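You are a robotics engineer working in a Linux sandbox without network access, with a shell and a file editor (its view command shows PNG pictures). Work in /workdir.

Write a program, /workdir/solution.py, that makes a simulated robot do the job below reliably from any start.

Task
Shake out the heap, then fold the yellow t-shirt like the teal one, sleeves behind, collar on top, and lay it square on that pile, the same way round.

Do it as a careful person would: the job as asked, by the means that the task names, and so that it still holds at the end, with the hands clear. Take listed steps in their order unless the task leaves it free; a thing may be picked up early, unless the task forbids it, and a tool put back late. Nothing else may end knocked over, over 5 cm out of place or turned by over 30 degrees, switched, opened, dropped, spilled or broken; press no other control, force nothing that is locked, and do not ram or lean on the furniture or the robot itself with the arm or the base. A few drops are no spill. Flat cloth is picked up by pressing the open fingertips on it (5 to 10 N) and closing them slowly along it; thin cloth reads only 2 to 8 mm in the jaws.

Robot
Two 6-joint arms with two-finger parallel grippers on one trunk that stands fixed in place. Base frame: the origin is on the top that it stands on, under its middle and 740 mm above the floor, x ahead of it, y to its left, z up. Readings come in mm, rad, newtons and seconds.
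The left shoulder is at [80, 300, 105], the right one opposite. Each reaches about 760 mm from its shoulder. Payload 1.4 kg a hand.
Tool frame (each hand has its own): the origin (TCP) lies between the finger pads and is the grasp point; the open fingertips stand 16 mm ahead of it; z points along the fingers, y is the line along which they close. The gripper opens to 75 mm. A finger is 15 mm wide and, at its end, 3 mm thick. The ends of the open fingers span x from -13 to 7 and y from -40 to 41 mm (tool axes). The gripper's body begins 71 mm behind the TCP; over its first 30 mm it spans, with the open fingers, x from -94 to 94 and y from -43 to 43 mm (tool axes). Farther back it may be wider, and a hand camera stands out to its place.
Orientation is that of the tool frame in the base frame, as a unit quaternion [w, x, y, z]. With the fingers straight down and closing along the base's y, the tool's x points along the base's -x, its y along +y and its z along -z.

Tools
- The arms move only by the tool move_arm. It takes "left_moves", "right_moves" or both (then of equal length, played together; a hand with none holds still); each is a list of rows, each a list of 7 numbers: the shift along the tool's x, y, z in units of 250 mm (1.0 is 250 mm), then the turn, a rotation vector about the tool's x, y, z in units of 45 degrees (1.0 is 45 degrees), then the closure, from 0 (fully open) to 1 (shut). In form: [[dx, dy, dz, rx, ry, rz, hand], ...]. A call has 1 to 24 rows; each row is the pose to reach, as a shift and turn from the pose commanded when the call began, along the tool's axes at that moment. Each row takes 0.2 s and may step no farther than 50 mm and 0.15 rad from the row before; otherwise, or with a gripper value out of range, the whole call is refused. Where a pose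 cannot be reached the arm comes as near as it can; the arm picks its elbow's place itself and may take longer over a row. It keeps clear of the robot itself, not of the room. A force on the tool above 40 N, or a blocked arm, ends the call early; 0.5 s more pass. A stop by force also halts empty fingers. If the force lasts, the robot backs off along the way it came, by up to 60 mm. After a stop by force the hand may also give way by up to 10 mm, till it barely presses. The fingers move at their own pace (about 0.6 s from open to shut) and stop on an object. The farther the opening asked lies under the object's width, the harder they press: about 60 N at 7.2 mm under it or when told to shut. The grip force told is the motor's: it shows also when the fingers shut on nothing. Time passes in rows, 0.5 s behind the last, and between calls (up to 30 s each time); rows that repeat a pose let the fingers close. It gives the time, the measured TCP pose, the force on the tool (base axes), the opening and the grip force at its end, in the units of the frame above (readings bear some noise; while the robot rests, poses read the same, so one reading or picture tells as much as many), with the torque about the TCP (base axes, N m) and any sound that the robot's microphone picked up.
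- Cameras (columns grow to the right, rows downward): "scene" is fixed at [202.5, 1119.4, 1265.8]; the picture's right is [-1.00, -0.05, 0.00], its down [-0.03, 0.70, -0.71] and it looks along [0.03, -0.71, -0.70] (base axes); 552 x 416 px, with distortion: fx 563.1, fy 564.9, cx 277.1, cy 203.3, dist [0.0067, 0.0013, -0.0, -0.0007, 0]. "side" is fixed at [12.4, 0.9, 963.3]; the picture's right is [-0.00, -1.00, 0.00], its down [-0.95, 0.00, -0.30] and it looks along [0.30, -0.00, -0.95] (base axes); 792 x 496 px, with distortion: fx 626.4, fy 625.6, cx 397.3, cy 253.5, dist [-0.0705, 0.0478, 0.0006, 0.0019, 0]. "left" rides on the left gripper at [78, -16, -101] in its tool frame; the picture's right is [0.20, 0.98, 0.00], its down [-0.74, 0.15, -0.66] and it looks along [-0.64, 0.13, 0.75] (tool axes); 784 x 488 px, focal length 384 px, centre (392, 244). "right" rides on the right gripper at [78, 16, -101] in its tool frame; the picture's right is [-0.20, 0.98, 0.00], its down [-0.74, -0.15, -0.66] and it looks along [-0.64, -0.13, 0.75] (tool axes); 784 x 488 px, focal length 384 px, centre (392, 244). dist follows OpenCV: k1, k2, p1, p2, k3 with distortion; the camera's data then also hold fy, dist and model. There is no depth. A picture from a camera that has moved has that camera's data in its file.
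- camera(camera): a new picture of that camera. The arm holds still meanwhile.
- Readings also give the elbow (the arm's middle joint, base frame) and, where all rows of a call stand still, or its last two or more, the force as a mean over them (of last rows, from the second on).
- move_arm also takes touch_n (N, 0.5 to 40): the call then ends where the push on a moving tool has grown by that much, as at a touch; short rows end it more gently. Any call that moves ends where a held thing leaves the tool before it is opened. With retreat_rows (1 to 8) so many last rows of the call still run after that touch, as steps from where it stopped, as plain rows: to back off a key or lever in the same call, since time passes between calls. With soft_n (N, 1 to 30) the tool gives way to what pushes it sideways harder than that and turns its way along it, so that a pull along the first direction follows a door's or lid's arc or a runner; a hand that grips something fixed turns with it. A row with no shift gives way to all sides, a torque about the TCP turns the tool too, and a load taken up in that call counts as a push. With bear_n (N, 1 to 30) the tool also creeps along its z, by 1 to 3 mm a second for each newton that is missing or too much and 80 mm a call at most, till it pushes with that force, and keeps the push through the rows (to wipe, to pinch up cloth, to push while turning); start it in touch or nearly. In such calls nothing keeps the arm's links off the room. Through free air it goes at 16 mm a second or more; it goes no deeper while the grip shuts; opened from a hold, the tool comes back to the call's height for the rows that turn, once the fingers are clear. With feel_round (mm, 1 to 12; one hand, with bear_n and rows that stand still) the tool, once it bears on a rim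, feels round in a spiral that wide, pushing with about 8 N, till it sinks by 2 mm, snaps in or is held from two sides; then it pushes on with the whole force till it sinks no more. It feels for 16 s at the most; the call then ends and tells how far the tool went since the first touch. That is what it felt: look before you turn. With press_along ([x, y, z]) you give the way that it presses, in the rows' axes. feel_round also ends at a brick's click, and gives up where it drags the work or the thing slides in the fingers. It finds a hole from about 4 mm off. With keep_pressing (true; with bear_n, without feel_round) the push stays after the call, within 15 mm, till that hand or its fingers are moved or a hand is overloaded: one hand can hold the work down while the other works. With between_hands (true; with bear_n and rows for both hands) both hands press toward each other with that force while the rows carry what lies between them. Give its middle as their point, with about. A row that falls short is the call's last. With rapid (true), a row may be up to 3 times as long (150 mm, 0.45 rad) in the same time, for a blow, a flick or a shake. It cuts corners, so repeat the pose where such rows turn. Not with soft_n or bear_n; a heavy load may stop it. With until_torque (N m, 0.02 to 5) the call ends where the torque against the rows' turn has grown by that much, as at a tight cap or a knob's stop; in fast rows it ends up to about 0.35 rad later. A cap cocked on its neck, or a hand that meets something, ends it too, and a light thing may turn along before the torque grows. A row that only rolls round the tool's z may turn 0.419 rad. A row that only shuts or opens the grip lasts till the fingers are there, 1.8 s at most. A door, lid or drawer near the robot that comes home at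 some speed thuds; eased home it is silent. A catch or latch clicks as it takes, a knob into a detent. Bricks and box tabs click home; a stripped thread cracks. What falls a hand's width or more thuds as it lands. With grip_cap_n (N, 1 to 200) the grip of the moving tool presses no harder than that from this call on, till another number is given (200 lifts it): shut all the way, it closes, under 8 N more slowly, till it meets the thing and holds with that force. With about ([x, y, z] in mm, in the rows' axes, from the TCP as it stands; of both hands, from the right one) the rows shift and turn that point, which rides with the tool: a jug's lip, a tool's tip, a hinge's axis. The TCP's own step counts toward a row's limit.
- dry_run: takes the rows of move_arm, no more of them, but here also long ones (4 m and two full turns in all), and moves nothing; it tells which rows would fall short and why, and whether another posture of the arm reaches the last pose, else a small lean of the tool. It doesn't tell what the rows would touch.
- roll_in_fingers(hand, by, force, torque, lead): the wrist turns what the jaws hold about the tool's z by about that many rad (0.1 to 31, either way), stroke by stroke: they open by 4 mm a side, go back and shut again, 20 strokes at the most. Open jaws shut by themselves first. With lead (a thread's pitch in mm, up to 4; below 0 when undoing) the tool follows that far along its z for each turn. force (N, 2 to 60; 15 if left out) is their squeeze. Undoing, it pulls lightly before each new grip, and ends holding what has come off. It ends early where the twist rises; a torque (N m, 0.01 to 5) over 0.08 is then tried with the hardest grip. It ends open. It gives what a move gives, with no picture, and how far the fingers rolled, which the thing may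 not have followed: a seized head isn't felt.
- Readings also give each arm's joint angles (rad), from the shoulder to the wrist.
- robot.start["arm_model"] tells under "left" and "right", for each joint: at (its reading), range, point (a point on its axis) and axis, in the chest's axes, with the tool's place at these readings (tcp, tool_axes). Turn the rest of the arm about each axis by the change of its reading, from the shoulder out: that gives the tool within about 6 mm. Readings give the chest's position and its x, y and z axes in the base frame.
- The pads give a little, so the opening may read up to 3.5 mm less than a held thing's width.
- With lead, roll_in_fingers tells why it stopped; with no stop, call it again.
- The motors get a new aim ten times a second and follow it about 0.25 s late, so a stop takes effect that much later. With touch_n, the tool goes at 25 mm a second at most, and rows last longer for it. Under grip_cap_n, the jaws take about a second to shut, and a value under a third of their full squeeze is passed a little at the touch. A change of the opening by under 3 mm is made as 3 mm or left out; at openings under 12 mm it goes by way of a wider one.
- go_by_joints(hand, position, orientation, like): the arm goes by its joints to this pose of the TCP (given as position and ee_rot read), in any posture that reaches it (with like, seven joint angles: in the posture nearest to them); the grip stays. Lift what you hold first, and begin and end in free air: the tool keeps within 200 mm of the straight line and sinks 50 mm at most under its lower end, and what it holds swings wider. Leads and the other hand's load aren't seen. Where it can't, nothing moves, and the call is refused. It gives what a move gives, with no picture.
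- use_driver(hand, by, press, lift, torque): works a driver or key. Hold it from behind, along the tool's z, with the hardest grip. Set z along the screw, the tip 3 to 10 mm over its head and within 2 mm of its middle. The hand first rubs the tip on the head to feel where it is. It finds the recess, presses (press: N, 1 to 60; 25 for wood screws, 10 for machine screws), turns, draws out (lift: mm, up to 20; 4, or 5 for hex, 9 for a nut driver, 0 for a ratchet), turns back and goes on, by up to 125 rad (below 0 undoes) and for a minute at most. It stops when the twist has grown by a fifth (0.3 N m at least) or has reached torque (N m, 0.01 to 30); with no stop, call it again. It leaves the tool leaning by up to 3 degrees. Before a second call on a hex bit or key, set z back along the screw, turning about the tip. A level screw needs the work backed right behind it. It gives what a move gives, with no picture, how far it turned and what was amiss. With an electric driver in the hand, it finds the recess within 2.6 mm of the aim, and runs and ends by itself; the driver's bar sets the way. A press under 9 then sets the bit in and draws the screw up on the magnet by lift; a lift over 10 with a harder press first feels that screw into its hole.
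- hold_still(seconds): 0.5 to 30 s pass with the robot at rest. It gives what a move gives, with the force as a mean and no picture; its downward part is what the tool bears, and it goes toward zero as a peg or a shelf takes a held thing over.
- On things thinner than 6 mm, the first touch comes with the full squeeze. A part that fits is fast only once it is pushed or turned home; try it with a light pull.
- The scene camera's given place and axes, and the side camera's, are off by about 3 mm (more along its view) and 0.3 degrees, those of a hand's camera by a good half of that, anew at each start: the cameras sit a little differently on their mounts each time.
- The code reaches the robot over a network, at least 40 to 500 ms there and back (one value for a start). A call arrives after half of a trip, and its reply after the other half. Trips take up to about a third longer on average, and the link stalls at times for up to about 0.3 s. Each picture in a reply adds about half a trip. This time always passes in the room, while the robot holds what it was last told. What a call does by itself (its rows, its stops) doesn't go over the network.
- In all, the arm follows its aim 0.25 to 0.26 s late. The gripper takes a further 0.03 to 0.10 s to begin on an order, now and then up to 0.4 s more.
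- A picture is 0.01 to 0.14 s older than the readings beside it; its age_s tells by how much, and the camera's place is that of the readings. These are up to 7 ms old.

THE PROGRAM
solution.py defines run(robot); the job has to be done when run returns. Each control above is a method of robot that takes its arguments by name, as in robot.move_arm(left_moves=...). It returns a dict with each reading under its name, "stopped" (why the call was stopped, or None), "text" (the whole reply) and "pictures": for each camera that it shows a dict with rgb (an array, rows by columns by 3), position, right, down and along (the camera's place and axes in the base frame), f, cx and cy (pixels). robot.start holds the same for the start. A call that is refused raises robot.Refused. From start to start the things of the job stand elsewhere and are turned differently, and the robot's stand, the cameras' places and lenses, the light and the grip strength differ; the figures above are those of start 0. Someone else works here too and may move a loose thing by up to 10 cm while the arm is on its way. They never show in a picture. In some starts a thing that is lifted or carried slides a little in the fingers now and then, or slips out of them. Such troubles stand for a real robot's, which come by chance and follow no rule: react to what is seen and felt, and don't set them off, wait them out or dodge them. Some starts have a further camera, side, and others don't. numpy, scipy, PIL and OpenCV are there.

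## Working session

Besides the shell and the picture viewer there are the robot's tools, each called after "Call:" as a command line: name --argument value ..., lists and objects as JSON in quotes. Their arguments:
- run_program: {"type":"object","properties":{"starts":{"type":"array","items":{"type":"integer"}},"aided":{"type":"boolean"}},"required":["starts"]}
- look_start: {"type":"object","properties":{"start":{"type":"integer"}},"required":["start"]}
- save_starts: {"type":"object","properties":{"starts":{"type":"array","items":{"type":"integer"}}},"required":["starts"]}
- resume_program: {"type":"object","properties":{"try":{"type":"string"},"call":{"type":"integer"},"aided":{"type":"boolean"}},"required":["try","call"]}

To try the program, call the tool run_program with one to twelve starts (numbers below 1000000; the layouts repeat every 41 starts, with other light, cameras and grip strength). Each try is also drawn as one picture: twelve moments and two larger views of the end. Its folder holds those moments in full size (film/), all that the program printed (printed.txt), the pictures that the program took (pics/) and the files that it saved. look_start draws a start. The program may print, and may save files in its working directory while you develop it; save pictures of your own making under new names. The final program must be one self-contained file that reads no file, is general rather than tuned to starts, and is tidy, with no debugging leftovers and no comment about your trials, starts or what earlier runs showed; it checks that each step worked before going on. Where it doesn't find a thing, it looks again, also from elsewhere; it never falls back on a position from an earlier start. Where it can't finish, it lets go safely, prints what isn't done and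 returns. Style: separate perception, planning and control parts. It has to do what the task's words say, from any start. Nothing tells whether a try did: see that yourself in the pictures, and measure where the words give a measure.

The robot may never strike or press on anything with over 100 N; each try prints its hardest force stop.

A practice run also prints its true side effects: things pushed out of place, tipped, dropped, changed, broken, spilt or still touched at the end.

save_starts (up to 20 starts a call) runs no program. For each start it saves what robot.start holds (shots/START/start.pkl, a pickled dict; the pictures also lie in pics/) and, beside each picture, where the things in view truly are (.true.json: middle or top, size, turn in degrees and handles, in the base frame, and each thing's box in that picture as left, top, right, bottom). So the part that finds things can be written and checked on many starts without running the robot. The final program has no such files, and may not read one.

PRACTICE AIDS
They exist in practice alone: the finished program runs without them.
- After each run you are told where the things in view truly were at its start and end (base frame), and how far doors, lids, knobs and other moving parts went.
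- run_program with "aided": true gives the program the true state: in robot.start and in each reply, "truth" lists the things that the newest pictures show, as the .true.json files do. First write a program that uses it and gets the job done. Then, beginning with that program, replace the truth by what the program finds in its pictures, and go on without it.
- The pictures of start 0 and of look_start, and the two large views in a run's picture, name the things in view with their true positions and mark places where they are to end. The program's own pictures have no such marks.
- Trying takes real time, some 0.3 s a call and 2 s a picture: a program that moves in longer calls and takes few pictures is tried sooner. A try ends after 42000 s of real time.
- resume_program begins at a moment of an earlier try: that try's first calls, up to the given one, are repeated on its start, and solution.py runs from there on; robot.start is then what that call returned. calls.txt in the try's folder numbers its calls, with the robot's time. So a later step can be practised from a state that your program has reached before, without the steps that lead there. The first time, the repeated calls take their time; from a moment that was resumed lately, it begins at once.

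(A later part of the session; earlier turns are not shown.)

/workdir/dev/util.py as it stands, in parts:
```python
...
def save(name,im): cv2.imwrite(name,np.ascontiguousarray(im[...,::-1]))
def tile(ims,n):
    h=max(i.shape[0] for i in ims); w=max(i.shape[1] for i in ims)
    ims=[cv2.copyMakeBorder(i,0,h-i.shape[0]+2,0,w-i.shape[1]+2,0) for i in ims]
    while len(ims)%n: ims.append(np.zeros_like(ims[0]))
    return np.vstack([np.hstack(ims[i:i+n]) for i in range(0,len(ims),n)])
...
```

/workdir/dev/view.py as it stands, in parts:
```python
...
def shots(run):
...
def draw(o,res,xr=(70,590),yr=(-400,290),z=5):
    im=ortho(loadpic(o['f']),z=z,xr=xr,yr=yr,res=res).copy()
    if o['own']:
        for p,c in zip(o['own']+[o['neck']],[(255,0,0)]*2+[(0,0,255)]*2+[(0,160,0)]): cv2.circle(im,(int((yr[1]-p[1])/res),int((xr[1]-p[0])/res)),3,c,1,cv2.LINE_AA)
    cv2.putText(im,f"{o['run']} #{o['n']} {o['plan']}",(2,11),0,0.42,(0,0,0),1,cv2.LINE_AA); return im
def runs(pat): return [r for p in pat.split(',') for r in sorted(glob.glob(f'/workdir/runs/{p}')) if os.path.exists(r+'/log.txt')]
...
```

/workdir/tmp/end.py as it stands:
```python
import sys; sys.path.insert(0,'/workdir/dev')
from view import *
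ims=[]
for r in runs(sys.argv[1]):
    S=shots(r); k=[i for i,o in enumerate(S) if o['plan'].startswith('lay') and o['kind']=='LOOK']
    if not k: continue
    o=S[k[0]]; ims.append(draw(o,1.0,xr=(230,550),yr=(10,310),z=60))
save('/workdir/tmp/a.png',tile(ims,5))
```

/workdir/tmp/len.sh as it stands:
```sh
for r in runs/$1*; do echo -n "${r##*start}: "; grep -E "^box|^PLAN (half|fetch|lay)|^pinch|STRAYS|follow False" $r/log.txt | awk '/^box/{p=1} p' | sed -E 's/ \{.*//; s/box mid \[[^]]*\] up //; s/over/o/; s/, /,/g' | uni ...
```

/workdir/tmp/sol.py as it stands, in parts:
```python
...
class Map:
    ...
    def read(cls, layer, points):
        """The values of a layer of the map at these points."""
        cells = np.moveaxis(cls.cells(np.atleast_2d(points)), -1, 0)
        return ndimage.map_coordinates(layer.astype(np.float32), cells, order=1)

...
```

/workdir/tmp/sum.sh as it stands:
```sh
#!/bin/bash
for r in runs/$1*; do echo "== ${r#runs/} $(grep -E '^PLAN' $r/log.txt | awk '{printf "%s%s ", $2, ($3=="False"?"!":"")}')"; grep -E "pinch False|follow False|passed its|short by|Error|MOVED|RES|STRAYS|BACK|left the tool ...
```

```bash
cd /workdir && cat dev/hook.py dev/v1.py dev/view.py; python3 tmp/end.py "055*"; bash tmp/len.sh 055; bash tmp/sum.sh 055
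```

```text
import os, time, json, pickle, sys, traceback
_LOG=open('log.txt','a')
def log(*a):
    print(*[np.round(x,1).tolist() if isinstance(x,np.ndarray) else (round(x,2) if isinstance(x,float) else x) for x in a],file=_LOG,flush=True)
START=int(''.join(c for c in os.getcwd().split('start')[-1].split('_')[0] if c.isdigit()) or 0)
class Spy:
    def __init__(s,r):
        s._r=r; s.start=r.start; s.Refused=r.Refused; s.n=0; s.truth=None; s.t0=time.time(); s._truth(r.start)
    def _truth(s,out):
        for t in out.get('truth') or []:
            if 'yellow' in t['name']: s.truth=t
    def __getattr__(s,name):
        f=getattr(s._r,name)
        def g(**kw):
            t=time.time()
            try: out=f(**kw)
            except Exception as e:
                log('REFUSED',name,str(e)[:300]); raise
            s.n+=1; s._truth(out)
            if name=='camera':
                T=s.truth or {}
                log(f"#{s.n} t={out.get('time')} cam {kw['camera']} open={T.get('lies_open')} top={T.get('top_z')} own={T.get('own_corners')} neck={T.get('neck')}".replace('.0,',',').replace('.0]',']'))
            elif name!='dry_run':
                hs=[h for h in HANDS if h+'_moves' in kw or kw.get('hand')==h]
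                log(f"#{s.n} t={out['time']} real {time.time()-t:.0f} {name} n={len(kw.get(hs[0]+'_moves',[])) if hs else 0}",*[f"| {h[0]} {np.round(out[h+'_position']).astype(int).tolist()} gap {out[h+'_finger_gap']}/{out[h+'_finger_force']:.0f} F {np.round(out[h+'_ft_force']).astype(int).tolist()}" for h in hs],out['stopped'] or '',*[l for l in out['text'].split('\n') if (':' not in l[:60] and not l.startswith('stopped') or 'sound' in l or 'short' in l) and 'joints allow' not in l])
            return out
        return g
def keep(name,rgb): cv2.imwrite(name+'.png',np.ascontiguousarray(rgb[...,::-1]))
D=np.radians
def _wrap(cls,name,after):
    f=getattr(cls,name)
    def g(self,*a,**k):
        out=f(self,*a,**k); after(self,out,*a); return out
    setattr(cls,name,g)
def _box(b): return None if b is None else f"mid {np.round(b.middle).tolist()} up {np.degrees(heading(b.up)):.0f} L {b.length:.0f} W {b.width:.0f} over {b.overhang:.0f}"
_names={id(Cut.BODY):'BODY',id(Cut.RIGHT_SIDE):'RIGHT',id(Cut.HEM):'HEM',id(Cut.TOP):'TOP',id(Cut.FOLDED):'FOLDED'}
_wrap(Matcher,'fit',lambda s,p,part,*a: log('fit',_names.get(id(part)),p.score,p.origin,round(np.degrees(heading(p.up)))))
def _widths(c,b):
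    U=(c.rim.points-b.middle)@b.up/b.length+0.5; V=(c.rim.points-b.middle)@b.across
    return [int(np.ptp(V[abs(U-u)<0.04])) for u in (0.12,0.3,0.5,0.7,0.85) if (abs(U-u)<0.04).any()]
_wrap(Cloth,'box',lambda s,b,*a: log('box',_box(b),_widths(s,b)))
_wrap(Cloth,'folded_box',lambda s,b,*a: log('pile',_box(b)))
_wrap(Cloth,'has_moved',lambda s,m,*a: m and log('MOVED'))
_wrap(Hands,'hover',lambda s,ok,p: log('PLAN',p.name,ok,{h:(np.round(g.pose.position[:2]).tolist(),round(np.degrees(yaw_of(g.pose.axes))),round(np.degrees(np.arccos(min(1,-g.pose.axes[2,2]))))) for h,g in p.grasps.items()}))
_wrap(Hands,'pinch',lambda s,ok,p,*a: log('pinch',ok,[s.body.gap(h) for h in p.grasps]))
_wrap(Hands,'follow',lambda s,ok,p,*a: log('follow',ok,[s.body.gap(h) for h in p[-1].poses]))
_look=Job.look
def _logged_look(self,*a):
    c=_look(self,*a); log('LOOK'); return c
Job.look=_logged_look
_run=run
def run(robot):
    try: _run(Spy(robot))
    except Exception: log(traceback.format_exc()); raise
_init=Job.__init__
def _init2(self,robot):
    _init(self,robot)
    if robot.start['time']: self.cameras=['side','scene']
Job.__init__=_init2
def _profile(c,p):
    U=(c.points-p.origin)@p.up; V=(c.points-p.origin)@p.across
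    log('profile',p.origin,round(np.degrees(heading(p.up))),[(int(V[abs(U-u)<8].max()),int(V[abs(U-u)<8].min())) for u in (30,130,230,310,380) if (abs(U-u)<8).any()])
_refine=Matcher.refine
def _r(self,placing,part,stiffness=None):
    if stiffness is not None: return _refine(self,placing,part,stiffness)
    p=_refine(self,placing,part); _profile(self.rim,p); return p
Matcher.refine=_r
PICS=set(); _cur=[None]
_wrap(Hands,'hover',lambda s,ok,p: _cur.__setitem__(0,p.name))
_wrap(Hands,'feel',lambda s,ok,p: log('feel',ok,{h[0]:round(float(s.lifts[h]),1) for h in p}))
def _pb(b): return (round(b.middle[0]),round(b.middle[1]),round(np.degrees(heading(-b.up))))
def _teal(job):
    T=getattr(job.body.robot,'_last',[])
    return [(t['name'].split()[1],np.round(t['centre'][:2]).tolist(),round(t['yaw']-90)) for t in T if 'folded' in t['name']]
_t=Spy._truth
def _tr(s,out):
    _t(s,out)
    if out.get('truth'): s._last=out['truth']
Spy._truth=_tr
_wrap(Job,'look_left',lambda s,c,col,*a: (log('LOOK' if col is is_yellow else 'PILE'),log('TRUE',_teal(s))))
_wrap(Cloth,'strays_from',lambda s,o,p: (log('STRAYS',*map(float,o)),s.box(p.up)))
for _n in ('draw','push'): _wrap(Shifting,_n,lambda s,w,p,g,_n=_n: log('STROKE',_n,'from',_pb(p),'to',w and (w.hand[0],)+_pb(w.place),'goal',_pb(g)))
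_wrap(Job,'stack',lambda s,ok,*a: log('RES',ok))
_wrap(Job,'return_pile',lambda s,ok,*a: log('BACK',ok,_box(s.pile),_box(s.home)))
Job.ATTEMPTS=1; Job.SPREADING_STEPS=8; PICS.update(['lay'])
def _final(job):
    if job.home is not None:
        job.hands.survey('left',[np.minimum(job.pile.middle,(400,520))]); log('TRUE',_teal(job)); job.hands.park()
_do=Job.do
def _d(job):
    _do(job); _final(job)
Job.do=_d
_wu=Job.wind_up
def _w(job):
    _wu(job); _final(job)
Job.wind_up=_w
"""python3 dev/view.py RUNGLOB COLS [slice] [res] [kind]: the parked looks of tries, labelled with the plan before each"""
import sys,re,os; sys.path.insert(0,'/workdir/dev')
from util import *
def shots(run):
    fs=[f for f in sorted(glob.glob(f'{run}/pics/*_side.png')) if not os.path.basename(f).startswith('000')]
    L=open(f'{run}/log.txt').read().split('\n'); out=[]; plan='start'
    for i,l in enumerate(L):
        if l.startswith('PLAN'): plan=l.split()[1]
        if l.startswith(('pinch False','follow False','MOVED')) or (l.startswith('PLAN') and l.split()[2]=='False'): plan+='!'+l[0]
        m=re.match(r'#(\d+) .*cam side open=(\S+) top=(\S+) own=(.*) neck=(.*)',l)
        if m: out.append(dict(n=int(m[1]),own=eval(m[4]),neck=eval(m[5]),plan=plan,kind=L[i+1].split(' ')[0] if L[i+1][:4] in('LOOK','PILE') else 'hover'))
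    for f,o in zip(fs[len(fs)-len(out):],out): o['f']=f; o['run']=run.split('start')[-1]
    return out
def draw(o,res,xr=(70,590),yr=(-400,290),z=5):
    im=ortho(loadpic(o['f']),z=z,xr=xr,yr=yr,res=res).copy()
    if o['own']:
        for p,c in zip(o['own']+[o['neck']],[(255,0,0)]*2+[(0,0,255)]*2+[(0,160,0)]): cv2.circle(im,(int((yr[1]-p[1])/res),int((xr[1]-p[0])/res)),3,c,1,cv2.LINE_AA)
    cv2.putText(im,f"{o['run']} #{o['n']} {o['plan']}",(2,11),0,0.42,(0,0,0),1,cv2.LINE_AA); return im
def runs(pat): return [r for p in pat.split(',') for r in sorted(glob.glob(f'/workdir/runs/{p}')) if os.path.exists(r+'/log.txt')]
if __name__=='__main__':
    n=int(sys.argv[2]); sl=eval('slice('+sys.argv[3]+')'); res=float(sys.argv[4]); ims=[]
    for run in runs(sys.argv[1]):
        S=[o for o in shots(run) if o['kind']=='LOOK']
        if len(sys.argv)>5:
            k=[i for i,o in enumerate(S) if o['plan'].startswith(('side','corner','sleeve'))]
            row=[draw(o,res,yr=(-250,250)) for o in (S[k[0]-1:] if k else [])[sl]]
        else: row=[draw(o,res) for o in S[sl]]
        ims+=row
        if len(sys.argv)<=6:
            while row and len(ims)%n: ims.append(np.zeros_like(row[0]))
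    save('/workdir/tmp/a.png',tile(ims,n))
113: -3 416x180 o 3 [168,172,183,181,178];half; [2.7,1.9];-5 202x192 o 3 [196,193,192,186,178];fetch; [3.5];5 229x187 o 5 [190,188,182,178,171];5 228x187 o 5 [190,188,182,177,171];lay; [5.4,6.5];178 185x201 o 9 [198,210,204,181,179];178 218x211 o 8 [122,208,221,193,187];177 206x209 o 11 [124,209,217,195,191];STRAYS 15.67 -1.64;-180 245x209 o 5 [201,205,215,200,191];
114: 
115: 0 409x183 o 3 [172,179,186,183,184];half; [3.7,4.1];-0 203x187 o 2 [189,187,186,182,178];fetch; [4.1];0 214x183 o 2 [181,182,181,181,178];0 214x183 o 3 [181,182,181,181,179];lay; [5.8,7.1];-176 190x204 o 12 [186,200,206,205,191];176 189x225 o 13 [197,211,228,238,195];STRAYS 24.04 16.53;175 229x218 o 10 [187,202,218,231,214];
116: -5 419x191 o 5 [162,170,182,194,198];half; [4.1,2.1];-6 204x198 o 2 [196,199,199,198,191];fetch; [3.5];-6 225x196 o 5 [193,196,198,196,186];-6 226x196 o 5 [192,197,198,196,187];lay; [6.0,4.6];-176 169x200 o 32 [162,199,207,203,186];-175 201x206 o 4 [88,159,204,212,207];-175 184x207 o 28 [94,192,208,212,202];STRAYS 26.65 17.0;-179 239x209 o 4 [190,199,208,212,212];
118: 5 422x194 o 2 [192,195,195,191,187];half; [3.1,4.0];9 204x196 o 1 [194,194,196,197,195];fetch; [4.1];5 223x192 o 3 [183,186,191,193,189];5 222x195 o 4 [183,186,194,197,193];lay; [6.1,6.3];-172 151x200 o 12 [189,203,199,190,175];-175 164x206 o 16 [113,203,207,207,197];STRAYS 19.43 18.22;-175 233x207 o 4 [195,201,208,210,204];
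120: -0 415x197 o 6 [170,180,194,199,203];half; [2.7,3.5];-1 202x201 o 1 [198,199,201,200,193];fetch; [4.9];-0 225x198 o 3 [190,195,198,196,185];-0 225x198 o 3 [190,194,198,196,185];lay; [2.3,6.2];173 204x221 o 5 [203,218,227,219,191];-177 205x220 o 7 [200,214,227,224,204];STRAYS 31.83 6.24;-166 243x221 o 4 [193,209,223,224,198];
121: 1 411x188 o 2 [186,188,187,181,177];half; [3.2,4.9];2 199x189 o 2 [190,189,189,187,181];fetch; [4.1];0 214x186 o 2 [184,185,187,187,181];0 214x186 o 2 [184,184,187,187,181];lay; [6.8,6.8];-180 163x198 o 27 [191,196,199,203,167];-177 171x217 o 23 [195,207,218,227,208];STRAYS 22.73 15.51;-176 224x211 o 10 [184,193,209,222,218];
124: 0 420x182 o 6 [170,174,181,184,189];half; [3.5,5.8];1 208x188 o 4 [189,187,186,187,186];fetch; [3.8];0 219x185 o 6 [182,179,184,186,185];0 219x186 o 6 [182,179,184,186,185];lay; [5.8,7.4];-177 156x190 o 26 [186,191,200,189,183];180 181x198 o 21 [112,193,209,197,194];STRAYS 21.09 15.98;-179 229x198 o 10 [183,186,198,202,196];
125: 0 416x188 o 2 [188,192,187,178,175];half; [3.1,3.0];0 211x188 o 1 [190,189,187,184,182];fetch; [3.8];5 227x183 o 3 [185,182,182,181,181];6 226x184 o 3 [185,182,184,184,183];lay; [6.1,6.1];180 212x214 o 6 [199,211,216,209,169];STRAYS 18.96 12.68;179 247x210 o 10 [192,205,213,217,172];
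126: -0 407x173 o 10 [170,170,167,162,178];half;False [4.7,0.0];-1 416x169 o 17 [164,170,166,163,181];half;False [4.7,0.0];-2 426x169 o 19 [164,169,166,165,183];half;False [5.1,0.0];
127: 0 412x183 o 2 [175,183,184,177,174];half; [3.5,3.5];0 208x183 o 1 [182,183,183,180,172];fetch; [3.9];6 219x178 o 4 [177,178,178,176,171];6 219x178 o 4 [177,178,179,178,170];lay; [5.9,6.6];-174 181x200 o 27 [185,193,206,203,174];179 182x205 o 28 [187,198,211,209,182];STRAYS 20.5 5.41;-175 241x201 o 6 [182,188,203,212,197];
128: -1 419x180 o 3 [172,180,183,176,176];half; [2.9,3.7];0 202x178 o 5 [182,177,175,175,173];fetch; [4.2];-2 218x174 o 4 [176,173,174,174,173];lay; [6.6,6.8];-175 179x182 o 7 [155,180,185,183,178];-178 189x185 o 20 [83,172,189,187,181];STRAYS 17.83 16.45;177 227x186 o 5 [174,180,187,193,185];
== 055_start113 drag ends ends hem corner sleeve corner sleeve half fetch lay 
STRAYS 15.67 -1.64
RES True
BACK True mid [342.0, 463.0] up -168 L 229 W 189 over 0 mid [350.0, 459.0] up 180 L 229 W 189 over 0
== 055_start114 drag ends ends ends drag ends ends ends 
MOVED
MOVED
MOVED
MOVED
MOVED
== 055_start115 drag ends ends hem corner sleeve corner sleeve half fetch lay 
STRAYS 24.04 16.53
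RES False
BACK True mid [203.0, 564.0] up -162 L 229 W 189 over 0 mid [206.0, 563.0] up -176 L 229 W 189 over 0
== 055_start116 drag ends ends hem corner sleeve corner sleeve half fetch lay 
STRAYS 26.65 17.0
RES False
BACK False mid [223.0, 546.0] up -170 L 229 W 189 over 0 mid [233.0, 537.0] up 163 L 229 W 189 over 0
== 055_start118 drag ends ends hem corner sleeve corner sleeve half fetch lay 
STRAYS 19.43 18.22
RES True
BACK True mid [292.0, 431.0] up -152 L 229 W 189 over 0 mid [294.0, 420.0] up -157 L 229 W 189 over 0
== 055_start120 drag ends ends hem corner sleeve corner sleeve half fetch lay 
STRAYS 31.83 6.24
RES False
BACK True mid [338.0, 448.0] up -163 L 229 W 189 over 0 mid [344.0, 442.0] up -160 L 229 W 189 over 0
== 055_start121 drag ends ends hem corner sleeve corner sleeve half fetch lay 
STRAYS 22.73 15.51
RES True
BACK True mid [296.0, 434.0] up -163 L 229 W 189 over 0 mid [290.0, 433.0] up -170 L 229 W 189 over 0
== 055_start124 drag ends ends hem corner sleeve corner sleeve half fetch lay 
STRAYS 21.09 15.98
RES True
BACK True mid [368.0, 408.0] up 168 L 229 W 189 over 0 mid [334.0, 399.0] up 157 L 229 W 189 over 0
== 055_start125 drag ends ends hem hem corner sleeve corner sleeve half fetch lay 
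STRAYS 18.96 12.68
RES True
BACK True mid [259.0, 522.0] up -165 L 229 W 189 over 0 mid [246.0, 513.0] up -174 L 229 W 189 over 0
== 055_start126 drag ends ends hem corner sleeve corner sleeve half half half 
pinch False [4.7, 0.0]
pinch False [4.7, 0.0]
pinch False [5.1, 0.0]
== 055_start127 drag ends ends hem corner sleeve corner sleeve half fetch lay 
STRAYS 20.5 5.41
RES True
BACK False mid [345.0, 385.0] up -175 L 229 W 189 over 0 mid [299.0, 369.0] up 173 L 229 W 189 over 0
BACK False mid [345.0, 385.0] up -175 L 229 W 189 over 0 mid [299.0, 369.0] up 173 L 229 W 189 over 0
== 055_start128 drag ends ends hem corner sleeve corner sleeve half fetch lay 
STRAYS 17.83 16.45
RES True
BACK True mid [225.0, 508.0] up -166 L 229 W 189 over 0 mid [216.0, 500.0] up -177 L 229 W 189 over 0
```

View /workdir/tmp/a.png

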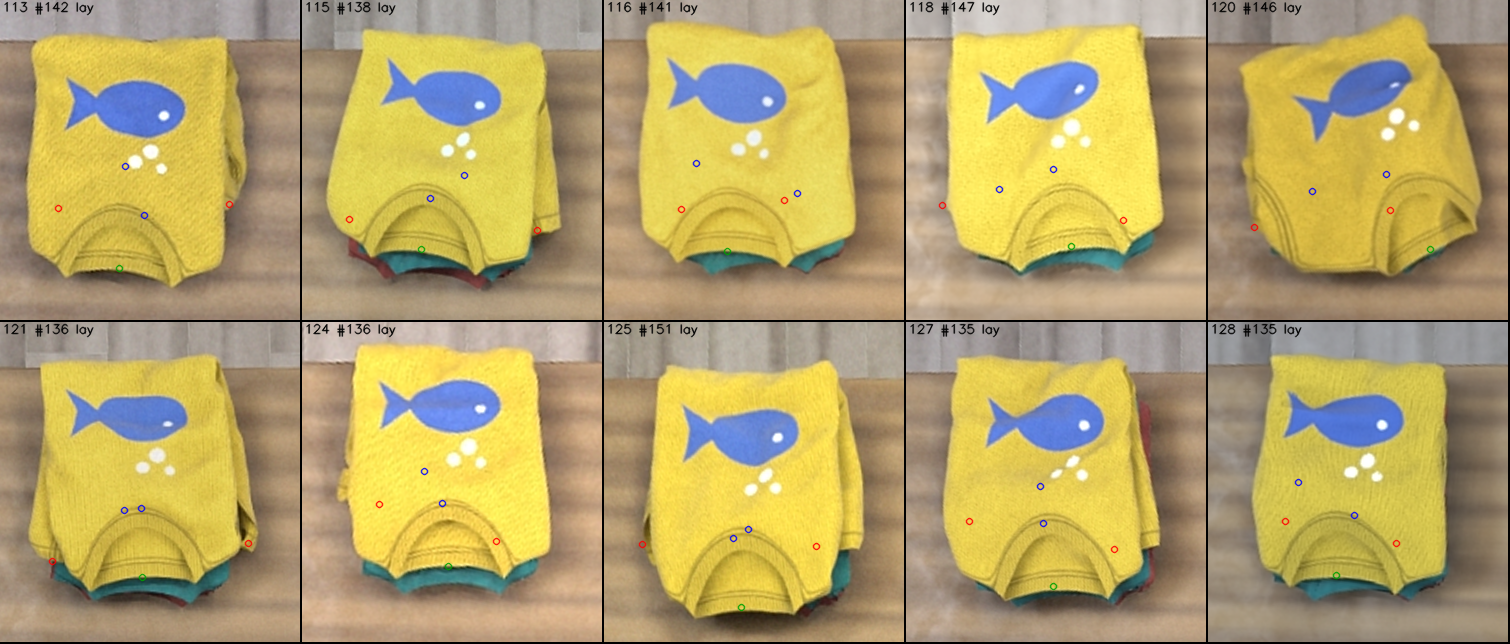

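```bash
cd /workdir && ls dev old tmp | tr '\n' ' '; echo; ls runs | sed 's/_start.*//' | uniq -c | tr '\n' ' '; echo; for f in $(ls -tr dev/e*.py); do echo "$f: $(grep -oE '^def [a-z_0-9]+' $f | cut -c5- | tr '\n' ' ') $(grep -m2 '#' $f | cut -c1-120)"; done
```

```text
dev: brief.sh ctl0.py data.py drylib.py e1.py e10.py e11.py e12.py e13.py e14.py e15.py e16.py e17.py e18.py e19.py e2.py e20.py e21.py e22.py e23.py e24.py e25.py e26.py e27.py e28.py e29.py e3.py e30.py e31.py e32.py e33.py e4.py e5.py e6.py e7.py e8.py e9.py fake.py hook.py kin.py lib.py mk.sh piles.py prim.py show.py steps.py util.py v1.py v2.py view.py  old: 30_plans_029.py 30_plans_031B.py 30_plans_032A.py hook.py prim.py src_020 src_023 src_026 src_037 src_043 src_047 src_049 src_053 src_v1  tmp: a.png b.png dbg.py elb.py end.py fake_start0 fake_start1 fake_start19 fake_start24 fake_start25 fake_start26 fake_start3 fake_start35 fake_start36 fake_start8 fin.py hc.py hem.py k1.py keep.py laymap.py len.sh lg.sh log.txt pilefit.py pileset.pkl pileset.py pmap.py r.sh reach.py s2.py sc.py scene0.png scene1.png sh.sh side0.png side1.png simpush.py sol.py strokes.py sum.sh t1.py t2.py t3.py t4.py vis.py vis2.py void.py z.py zz.py 
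      1 002       1 005       8 006       8 007      12 008      12 009       6 010       1 011       1 012       1 013       1 014       1 015       1 016       1 017       1 018       1 019      12 020       1 021       1 022      12 023       1 024       1 025       1 026       1 027       1 028       1 029       1 030       1 031       1 032       1 033       1 034       1 035       1 036       1 037      12 038       6 039       1 040      12 041      12 042       5 043      12 044      12 045       1 046      12 047       1 048      12 049       4 050       3 051       1 052      12 053       4 054      12 055 
dev/e1.py: run  
dev/e2.py: run  
dev/e3.py: park pinch run  
dev/e4.py: depth_in lay_two run  
dev/e5.py: depth_in lay_two run  
dev/e6.py: run  
dev/e7.py: run job  
dev/e9.py: run  
dev/e8.py: run job  
dev/e10.py: sweep job  
dev/e11.py: dry job  
dev/e12.py: fake_cloth dry whole exact rot _do  
dev/e13.py: _do  
dev/e15.py: _do  
dev/e14.py:  
dev/e17.py: go edge_plan _do  
dev/e16.py: _do  
dev/e18.py: _do _l  
dev/e19.py: _do _l  
dev/e20.py: _do  
dev/e21.py: _teal _tr _do  
dev/e22.py: _teal _tr _do  
dev/e23.py: _do  
dev/e25.py: _state _do  
dev/e26.py: _state _play _do  
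dev/e27.py: run  
dev/e28.py: tip_pose corner_plan sleeve_plan merge do side_fold run  
dev/e29.py: flat boxed pinchway rel lean run  
dev/e30.py: trial _do  
dev/e31.py: trial general _do  
dev/e32.py: flat boxed pinchway rel lean elbow run  
dev/e33.py: _do  
dev/e24.py: _do  
```

```bash
cd /workdir && for r in runs/0{2,3,4}*; do n=${r#runs/}; [ -f $r/log.txt ] && echo "${n%%_*} $(grep -E '^PLAN' $r/log.txt | awk '{print $2}' | sort -u | tr '\n' ' ')"; done | sort -u | awk '{k=$1; $1=""; a[k]=a[k] $0} END{for(k in a) print k, a[k]}' | sort | while read k rest; do echo "$k: $(echo $rest | tr ' ' '\n' | sort -u | tr '\n' ' ')"; done; ls runs/055_start113; ls *.md *.txt 2>/dev/null
```

```text
020: drag ends half hem lift side 
021:  
022:  
023: drag ends half hem lift side 
024: flap 
025: flap 
026: half lift side 
027: hem sleeve 
028:  
029: hem sleeve 
030:  
031:  
032: fetch half lift side 
033: lift 
034:  
035: fetch lift 
036: fetch half lift 
037:  
038:  
039:  
040:  
041:  
042:  
043:  
044:  
045: drag ends fetch half hem lift side 
046:  
047: corner drag ends half hem side sleeve 
048:  
049: corner drag ends fetch half hem lay sleeve 
calls.txt
film
film.png
log.txt
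pics
printed.txt
solution.py
```

```bash
cd /workdir && grep -n -A42 'def lift' old/src_020/30_plans.py | head -70; echo -------; grep -n -A40 -E 'def (lift|stack|carry)' old/src_043/30_plans.py | head -80
```

```text
194:    def lift(self, packet, floor=0.0):
195-        """Take the folded shirt by its collar end and lift it till it hangs clear of the pile's height."""
196-        arm, length = self.arms["left"], packet.length - self.TAB
197-        line = heading(packet.up) + np.pi / 2
198-        grasp = arm.grasp(packet.at(packet.length / 2 - 22.0), line, [((150.0, 500.0), deg(90) - line % np.pi)], floor)
199-        if grasp is None:
200-            return None
201-        foot, tip = packet.at(-packet.length / 2), floor + TIP_AHEAD + 10.0
202-        places = [at_height(foot + length * np.cos(angle) * packet.up, tip + length * np.sin(angle))
203-                  for angle in deg([20, 45, 70])] + [at_height(foot + 50.0 * packet.up, self._clear_height(packet))]
204-        path = [Waypoint({"left": arm.stance(place, grasp.yaw)}, step=30.0) for place in places]
205-        return Plan("lift", {"left": grasp}, path, {"left": (0.0, 0.0)}, bite=60.0)
206-
207-    def _clear_height(self, packet):
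208-        return PILE_HEIGHT + packet.length - self.TAB + TIP_AHEAD + 50.0
209-
210-    def lay(self, lift, packet, pile):
211-        """Waypoints that set the hanging fold on the pile's closed end and lay the shirt down, collar on top."""
212-        arm, length = self.arms["left"], packet.length - self.TAB
213-        yaw = lift.grasps["left"].yaw + wrap(2 * (heading(pile.up) - heading(packet.up))) / 2
214-        foot, tip = pile.at(-packet.length / 2), PILE_HEIGHT + TIP_AHEAD
215-
216-        def at(along, height, **pace):
217-            return Waypoint({"left": arm.stance(at_height(foot + along * pile.up, height), yaw)}, **pace)
218-
219-        clear = self._clear_height(packet)
220-        return [at(0, clear, step=32.0, swing=True), at(0, clear, rows=3), at(4, tip + length + 8, step=16.0),
221-                at(0.25 * length, tip + 0.92 * length, step=18.0), at(0.72 * length, tip + 0.48 * length, step=22.0),
222-                at(length, tip + 22, step=16.0)]
-------
259:    def lift(self, cloth, packet):
260-        """Take the folded shirt by both shoulders and lift it till it hangs clear of the pile's height."""
261-        foot, starts, grasps = packet.at(-packet.length / 2), {}, {}
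262-        for hand, side in SIDE.items():
263-            top = cloth.edge(packet.at(packet.length / 2 - 15.0, side * (packet.width / 2 - 20.0)), -packet.up)
264-            starts[hand] = top - self.TAB * packet.up
265-            point = at_height(starts[hand] + self.BITE / 2 * packet.up, 0.0)
266-            grasps[hand] = Grasp(self._carrying(hand, point, packet.up, self.TILT), -packet.up)
267-        hold = Hold(np.mean([(start - foot) @ packet.up for start in starts.values()]),
268-                    {hand: (starts[hand] - foot) @ packet.across + side * 3.0 for hand, side in SIDE.items()})
269-        bow = [(hold.length * np.cos(angle), 26.0 + hold.length * np.sin(angle)) for angle in deg([15, 35, 55, 72])]
270-        path = [self._held(hold, foot, packet.up, *place, step=30.0) for place in bow + [(70.0, hold.clear_height)]]
271-        above = {hand: self._carrying(hand, at_height(packet.at(packet.length / 2, side * 120.0), 130.0), packet.up)
272-                 for hand, side in SIDE.items()}
273-        return hold, Plan("lift", grasps, path, {hand: 28.0 * packet.up for hand in HANDS}, self.BITE, self.BITE / 2,
274-                          least_gap=2.0, hover=80.0, approach=[Waypoint(above, swing=True)])
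275-
276-    def lay(self, hold, packet, pile):
277-        """Waypoints that set the hanging fold on the pile's closed end and lay the shirt down, collar on top."""
278-        up, foot, tip, length = -pile.up, self._foot(packet, pile), PILE_HEIGHT + TIP_AHEAD, hold.length
279-        start = packet.at(70.0 - packet.length / 2)
280-        way = [self._held(hold, (start + foot) / 2, unit(up + packet.up), 0.0, hold.clear_height, step=30.0)]
281-        for along, height, pace in ((0, hold.clear_height, {"step": 30.0}), (0, hold.clear_height, {"rows": 2}),
282-                                    (4, tip + length + 4, {"step": 14.0}),
283-                                    (0.25 * length, tip + 0.92 * length, {"step": 18.0}),
284-                                    (0.72 * length, tip + 0.52 * length, {"step": 22.0}),
285-                                    (length - 4.0, tip + 22, {"step": 16.0})):
286-            way.append(self._held(hold, foot, up, -along, height, **pace))
287-        return way
288-
289-    def smooth(self, hold, packet, pile):
290-        """Waypoints that let go and stroke the pinched edge flat with the outer fingers."""
291-        way = []
292-        for sweep, height, gap, rows in ((0, 20, 18, 2), (4, 20, 44, 2), (40, 16, 44, 3), (64, 13, 34, 2), (64, 90, 34, 3)):
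293-            along = hold.length - 7.0 + sweep + gap / 2
294-            held = self._held(hold, self._foot(packet, pile), -pile.up, -along, PILE_HEIGHT + height + 18.0, deg(10))
295-            poses = {}
296-            for hand, pose in held.poses.items():
297-                axes = self.arms[hand].nearest(pose)[1].axes
298-                place = at_height(pose.position, PILE_HEIGHT + height + fingertip_drop(axes, gap))
299-                poses[hand] = Pose(place, axes, grip_for(gap))
```

```bash
cd /workdir && cat dev/e30.py | head -70; echo ------; cat dev/e31.py | head -70; echo -----; cat dev/e33.py; cat dev/v2.py; cat dev/mk.sh
```

```text
def trial(job,point,tilt,dep=(1,1),yaw=102,lean=28,side_draw=0.0,bear=None,slow=1,bite=47.0,draw=23.5):
    b=job.body; arm=b.arms['left']; up=AHEAD
    axes=turned(tool_axes(-D(yaw),D(lean),-np.pi/2),-D(tilt)*np.array([0,1.,0]))
    pose=on_table(Pose.of_tips(at_height(point,0),axes)); d0=arm.pressing_depth(point)
    def at(h,closed,drawn,dp,rows=1):
        gap=bite*(1-closed)
        return Waypoint({'left':replace(pose.moved([drawn*draw,drawn*side_draw,fingertip_drop(axes,gap)-dp*d0+h]),grip=grip_for(gap))},rows=rows)
    b.move([at(80,0,0,0)]); b.jump('left',b.pose['left'])
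    b.move([at(36,0,0,1,3),at(0,0,0,1,5)])
    z0=b.position('left')[2]-fingertip_drop(axes,bite); f0=b.reading['left_ft_force'][2]
    m=lambda p: dep[0]+(dep[1]-dep[0])*p
    way=[at(0,0,0.15,m(0)),at(0,0.3,0.45,m(.3),slow),at(0,0.6,0.8,m(.6),slow),at(0,1,1,m(1),slow),at(0,1,1,m(1)),at(0,1,1,m(1))]
    if bear:
        rows=b._rows(way,False); b.reading=b.robot.move_arm(**b._moves(rows),bear_n=bear,press_along=(axes.T@[0,0,-1.]).tolist()); ok=not b.reading['stopped']; b.pose.update(rows[-1])
    else: ok=b.move(way)
    p=b.position('left'); F=b.reading['left_ft_force']; want=way[-1].poses['left'].position
    out=f"{'' if ok else 'STOP'}{want[0]-p[0]:.0f}/{p[2]-fingertip_drop(axes,0):.0f}/{np.hypot(F[0],F[1]):.0f},{F[2]:.0f}"
    b.move([Waypoint({'left':replace(b.pose['left'].moved([0,0,50]),grip=grip_for(bite))},rows=3)])
    return out,z0,f0
V={'A t11':dict(tilt=11),'B t6':dict(tilt=6),'C t0':dict(tilt=0),'D t-5':dict(tilt=-5),'E half':dict(tilt=6,dep=(.5,.5)),'F fade':dict(tilt=6,dep=(.6,0)),
 'G bear':dict(tilt=6,bear=3,slow=3),'H side':dict(tilt=6,side_draw=18),'J y90':dict(tilt=11,yaw=90),'K lean10':dict(tilt=10,lean=10),'L slow':dict(tilt=6,slow=3),'M zero':dict(tilt=6,dep=(.2,.2))}
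def _do(job):
    for name,kw in V.items():
        R=[trial(job,np.array(p,float),**kw) for p in ((140,90),(213,35),(213,140))]
        log('V',name.ljust(9),*[f"{o:>16} ({z:.0f},{f:.0f})" for o,z,f in R])
Job.do=_do
------
def trial(job,point,tilt,dep=(1,1),yaw=102,lean=28,side_draw=0.0,bear=None,slow=1,bite=47.0,draw=23.5):
    b=job.body; arm=b.arms['left']; up=AHEAD
    axes=turned(tool_axes(-D(yaw),D(lean),-np.pi/2),-D(tilt)*np.array([0,1.,0]))
    pose=on_table(Pose.of_tips(at_height(point,0),axes)); d0=arm.pressing_depth(point)
    def at(h,closed,drawn,dp,rows=1):
        gap=bite*(1-closed)
        return Waypoint({'left':replace(pose.moved([drawn*draw,drawn*side_draw,fingertip_drop(axes,gap)-dp*d0+h]),grip=grip_for(gap))},rows=rows)
    b.move([at(80,0,0,0)]); b.jump('left',b.pose['left'])
    b.move([at(36,0,0,1,3),at(0,0,0,1,5)])
    z0=b.position('left')[2]-fingertip_drop(axes,bite); f0=b.reading['left_ft_force'][2]
    m=lambda p: dep[0]+(dep[1]-dep[0])*p
    way=[at(0,0,0.15,m(0)),at(0,0.3,0.45,m(.3),slow),at(0,0.6,0.8,m(.6),slow),at(0,1,1,m(1),slow),at(0,1,1,m(1)),at(0,1,1,m(1))]
    if bear:
        rows=b._rows(way,False); b.reading=b.robot.move_arm(**b._moves(rows),bear_n=bear,press_along=(axes.T@[0,0,-1.]).tolist()); ok=not b.reading['stopped']; b.pose.update(rows[-1])
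    else: ok=b.move(way)
    p=b.position('left'); F=b.reading['left_ft_force']; want=way[-1].poses['left'].position
    out=f"{'' if ok else 'STOP'}{want[0]-p[0]:.0f}/{p[2]-fingertip_drop(axes,0):.0f}/{np.hypot(F[0],F[1]):.0f},{F[2]:.0f}"
    b.move([Waypoint({'left':replace(b.pose['left'].moved([0,0,50]),grip=grip_for(bite))},rows=3)])
    return out,z0,f0

def general(job,hand,g,bite,bear=None,slow=1,dep=1.0):
    b=job.body; arm=b.arms[hand]; pose=g.pose; axes=pose.axes; d0=arm.pressing_depth(pose.position)*dep
    def at(h,closed,drawn,rows=1):
        gap=bite*(1-closed)
        return Waypoint({hand:replace(pose.moved(at_height(drawn*bite/2*g.inward,fingertip_drop(axes,gap)-d0+h)),grip=grip_for(gap))},rows=rows)
    b.move([replace(at(80,0,0),swing=True,rows=0)]); b.jump(hand,b.pose[hand])
    b.move([at(36,0,0,3),at(0,0,0,5)])
    z0=b.position(hand)[2]-fingertip_drop(axes,bite); f0=b.reading[hand+'_ft_force'][2]
    way=[at(-2,0,0.15),at(0,0.3,0.45,slow),at(-2,0.6,0.8,slow),at(0,1,1,slow),at(0,1,1),at(0,1,1)]
    if bear:
        rows=b._rows(way,False); b.reading=b.robot.move_arm(**b._moves(rows),bear_n=bear,press_along=(axes.T@[0,0,-1.]).tolist()); ok=not b.reading['stopped']; b.pose.update(rows[-1])
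    else: ok=b.move(way)
    p=b.position(hand); F=b.reading[hand+'_ft_force']; want=way[-1].poses[hand].position
    out=f"{'' if ok else 'STOP'}{(want-p)[:2]@g.inward:.0f}/{p[2]-fingertip_drop(axes,0):.0f}/{np.hypot(F[0],F[1]):.0f},{F[2]:.0f}"
    b.move([Waypoint({hand:replace(b.pose[hand].moved([0,0,70]),grip=grip_for(bite))},rows=3)])
    return out,z0,f0
V={'t0 d.4':dict(tilt=0,dep=(.4,.4)),'t0 d0':dict(tilt=0,dep=(0,0)),'t-3 d.4':dict(tilt=-3,dep=(.4,.4)),'t0 bear3':dict(tilt=0,dep=(.4,.4),bear=3,slow=3),'t0 bear6':dict(tilt=0,dep=(.4,.4),bear=6,slow=3),'t3 bear2':dict(tilt=3,dep=(.4,.4),bear=2,slow=4),'t0 bear3 f':dict(tilt=0,dep=(.4,.4),bear=3,slow=1),
 't-6 y114':dict(tilt=-6,yaw=114,dep=(.4,.4)),'t-6 y114b':dict(tilt=-6,yaw=114,dep=(.4,.4),bear=3,slow=3)}
def _do(job):
    for name,kw in V.items():
        R=[trial(job,np.array(p,float),**kw) for p in ((140,90),(213,35),(213,140))]
        log('V',name.ljust(11),*[f"{o:>16} ({z:.0f},{f:.0f})" for o,z,f in R])
    arm=job.body.arms['left']
    inward=direction(-D(125)); sleeve=arm.grasp(np.array([500.,185.]),inward,[((470.,20.),D(65))],D(8))
    out=np.array([0,-1.])
    corner=Grasp(on_table(arm.first_reached(Pose.of_tips([160,-120,8.],tool_axes(0,D(l),-np.pi/2)) for l in range(-8,12))),-out)
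    fetch=arm.grasp(np.array([335.,10.]),AHEAD,tilt=D(12))
    for name,kw in (('plain',{}),('bear4',dict(bear=4,slow=2)),('half',dict(dep=0.5))):
        R=[general(job,'left',g,44.,**kw) for g in (sleeve,corner,fetch)]
        log('V',name.ljust(11),*[f"{o:>16} ({z:.0f},{f:.0f})" for o,z,f in R])
Job.do=_do
-----
def _do(job):
    b=job.body; job.hands.park()
    for hand,x,y,f,lean in (('right',430,70,95,32),('right',420,150,100,38),('right',420,150,100,44),('right',380,100,98,24),('left',400,180,105,20),('left',380,200,105,26),('left',330,200,115,32),('left',270,200,110,32),('left',270,200,110,20)):
        arm=b.arms[hand]; F=direction(D(f)); P=None
        for sign in (-1,1):
            axes=tool_axes(heading(sign*F),D(lean),heading(F))
            at=lambda d,z,rows=0: Waypoint({hand:Pose(at_height(np.array([x,y])+d*F,z+fingertip_drop(axes,75.)),axes)},step=22.,rows=rows)
            if all(arm.reaches(at(d,10).poses[hand]) for d in (-10,0)): P=at; break
        if P is None: log('V',hand,x,y,'none'); continue
        z=lambda: b.position(hand)[2]-fingertip_drop(axes,75.)
        b.move([replace(at(-60,115),swing=True,step=48.),at(-60,22)]); z1=z()-22
        b.move([at(0,22)]); z2=z()-22
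        b.move([at(0,-12,5)]); z3=z(); f3=b.reading[hand+'_ft_force'][2]
        b.move([at(0,115,4)])
        log('V',f"{hand[0]} {x} {y} lean {lean} s{sign}: down {z1:.0f} along {z2:.0f} contact {z3:.0f} ({f3:.0f}N) real-cmd {z2-z3:.0f}")
        if hand=='right' and lean==24: job.hands.park()
Job.do=_do
Folding.HEM_FOLD=(82.0,72.0)[START%2]
#!/bin/bash
cd /workdir; cat src/*.py dev/hook.py "$@" > solution.py; python3 -m py_compile solution.py; date
```

```bash
cd /workdir && bash tmp/sum.sh 045 150 2 | head -40; ls runs/03[2-7]* runs/04[0-6]* -d | tr '\n' ' '; python3 - <<'E'
import json,glob
f=sorted(glob.glob('/workdir/runs/055_start124/pics/*.true.json'))
print(len(f))
import os
print(os.listdir('/workdir/runs/055_start124/pics')[:6])
f=glob.glob('/workdir/shots/3/pics/*side*.true.json') or glob.glob('/workdir/shots/3/**/*.true.json',recursive=True)
print(open(f[0]).read()[:1800])
E
```

```text
== 045_start14 drag ends ends hem hem side side half fetch lift 
#38 t=88.8  n=13 | l [508, 90, 25] gap 42.0/0 F [-1, 1, 0] | r [486, -200, 24] gap 43.0/0 F [-4, -1, -1] stopped in row 6 (left hand): F 44 N 
pinch False [42.0, 43.0]
== 045_start19 drag ends ends hem side side half 
pinch False [0.9, 5.8]
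== 045_start21 drag ends ends hem side side half! 
#63 t=154.8  n=10 | l [112, 139, 93] gap 44.8/0 F [2, -1, 1] | r [100, -111, 85] gap 44.0/0 F [1, 2, 2]  left hand : row 10 (row 10: the arm would mee
== 045_start28 drag ends ends hem side side half fetch lift 
#100 t=236.9  n=11 | l [254, 127, 187] gap 0.0/39 F [2, -1, 0] | r [218, -30, 188] gap 3.6/18 F [0, -1, 1] stopped in row 10 (left hand): the held thi
follow False [0.0, 3.6]
== 045_start3 drag ends ends hem side side half 
pinch False [2.2, 0.0]
== 045_start31 drag ends ends hem side side half 
#63 t=156.0  n=13 | l [150, 105, 25] gap 30.0/0 F [1, 0, -1] | r [124, -35, 16] gap 32.4/0 F [0, -1, -2] stopped in row 7 (left hand): F 40 N 
pinch False [30.0, 32.4]
== 045_start33 drag ends ends hem side side half 
#67 t=169.4  n=13 | l [146, 75, 25] gap 45.5/0 F [-1, 1, 3] stopped in row 6 (left hand): F 40 N 
pinch False [45.5, 4.3]
== 045_start38 drag ends ends hem side side 
#55 t=144.6  n=20 | l [178, -142, 35] gap 2.7/59 F [1, -4, 0] | r [489, -108, 44] gap 3.5/24 F [-5, -3, -1]  right hand : row 2 (row 2: the arm would 
follow False [3.5, 2.7]
== 045_start43 drag ends ends hem side side half fetch lift 
RES False
BACK True mid [243.0, 506.0] up -168 L 229 W 189 over 0 mid [241.0, 505.0] up -173 L 229 W 189 over 0
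== 045_start5 drag ends drag drag ends ends ends drag ends ends 
#28 t=67.7  n=6 | r [323, 118, 33] gap 0.0/37 F [-1, 1, 0] stopped in row 6 (right hand): the held thing left the tool; the commanded pose is now the 
follow False [0.0]
== 045_start7 drag ends ends hem side side half fetch lift 
RES False
BACK False mid [336.0, 393.0] up 165 L 229 W 189 over 0 mid [290.0, 422.0] up -157 L 229 W 189 over 0
== 045_start9 drag ends hem side side half fetch lift 
RES False
BACK True mid [291.0, 345.0] up -153 L 229 W 189 over 0 mid [284.0, 349.0] up -150 L 229 W 189 over 0
runs/032_start25 runs/033_start25 runs/034_start25 runs/035_start25 runs/036_start25 runs/037_start25 runs/040_start25 runs/041_start13 runs/041_start14 runs/041_start17 runs/041_start18 runs/041_start22 runs/041_start23 runs/041_start28 runs/041_start31 runs/041_start33 runs/041_start38 runs/041_start43 runs/041_start77777 runs/042_start100 runs/042_start1002 runs/042_start2003 runs/042_start3004 runs/042_start31 runs/042_start4005 runs/042_start5006 runs/042_start6007 runs/042_start7008 runs/042_start77777 runs/042_start8009 runs/042_start9010 runs/043_start31 runs/043_start6007 runs/043_start7008 runs/043_start77777 runs/043_start9010 runs/044_start13 runs/044_start14 runs/044_start17 runs/044_start2009 runs/044_start22 runs/044_start23 runs/044_start31 runs/044_start38 runs/044_start43 runs/044_start6007 runs/044_start77777 runs/044_start9010 runs/045_start14 runs/045_start19 runs/045_start21 runs/045_start28 runs/045_start3 runs/045_start31 runs/045_start33 runs/045_start38 runs/045_start43 runs/045_start5 runs/045_start7 runs/045_start9 runs/046_start3 0
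['171_side.png', '107_side.json', '037_side.png', '019_side.png', '077_side.json', '033_side.png']
{"time_s": 0.0, "things": [{"name": "yellow t-shirt", "centre": [333.0, -221.0, 32.0], "corners": [[262.0, -121.0, 4.0], [232.0, -170.0, 4.0], [381.0, -338.0, 8.0], [431.0, -265.0, 2.0]], "top_z": 111.0, "own_corners": [[254.0, -225.0, 1.0], [326.0, -216.0, 1.0], [382.0, -319.0, 1.0], [278.0, -144.0, 1.0]], "lies_open": 0.2, "neck": [417.0, -243.0, 5.0], "box": [468, 91, 576, 221]}, {"name": "folded teal t-shirt", "centre": [259.0, 434.0, 31.0], "size": [189.0, 229.0, 21.0], "yaw": 96.0, "tilt": 0, "foot_top_z": [21.0, 42.0], "box": [107, 311, 216, 452]}, {"name": "folded red t-shirt", "centre": [259.0, 427.0, 10.0], "size": [189.0, 229.0, 21.0], "yaw": 94.0, "tilt": 0, "foot_top_z": [-2.0, 22.0]}]}
```

```bash
cd /workdir && cat > tmp/oldend.py <<'E'
import sys; sys.path.insert(0,'/workdir/dev')
from view import *
ims=[]
for r in runs(sys.argv[1]):
    S=shots(r); k=[i for i,o in enumerate(S) if o['plan'].startswith(('lift','lay')) and o['kind']=='LOOK']
    if not k: continue
    o=S[k[0]]; ims.append(draw(o,1.2,xr=(130,560),yr=(-20,330),z=60))
save('/workdir/tmp/a.png',tile(ims,5))
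E
python3 tmp/oldend.py "045*,049*,053*"
```

```text
(no output)
```

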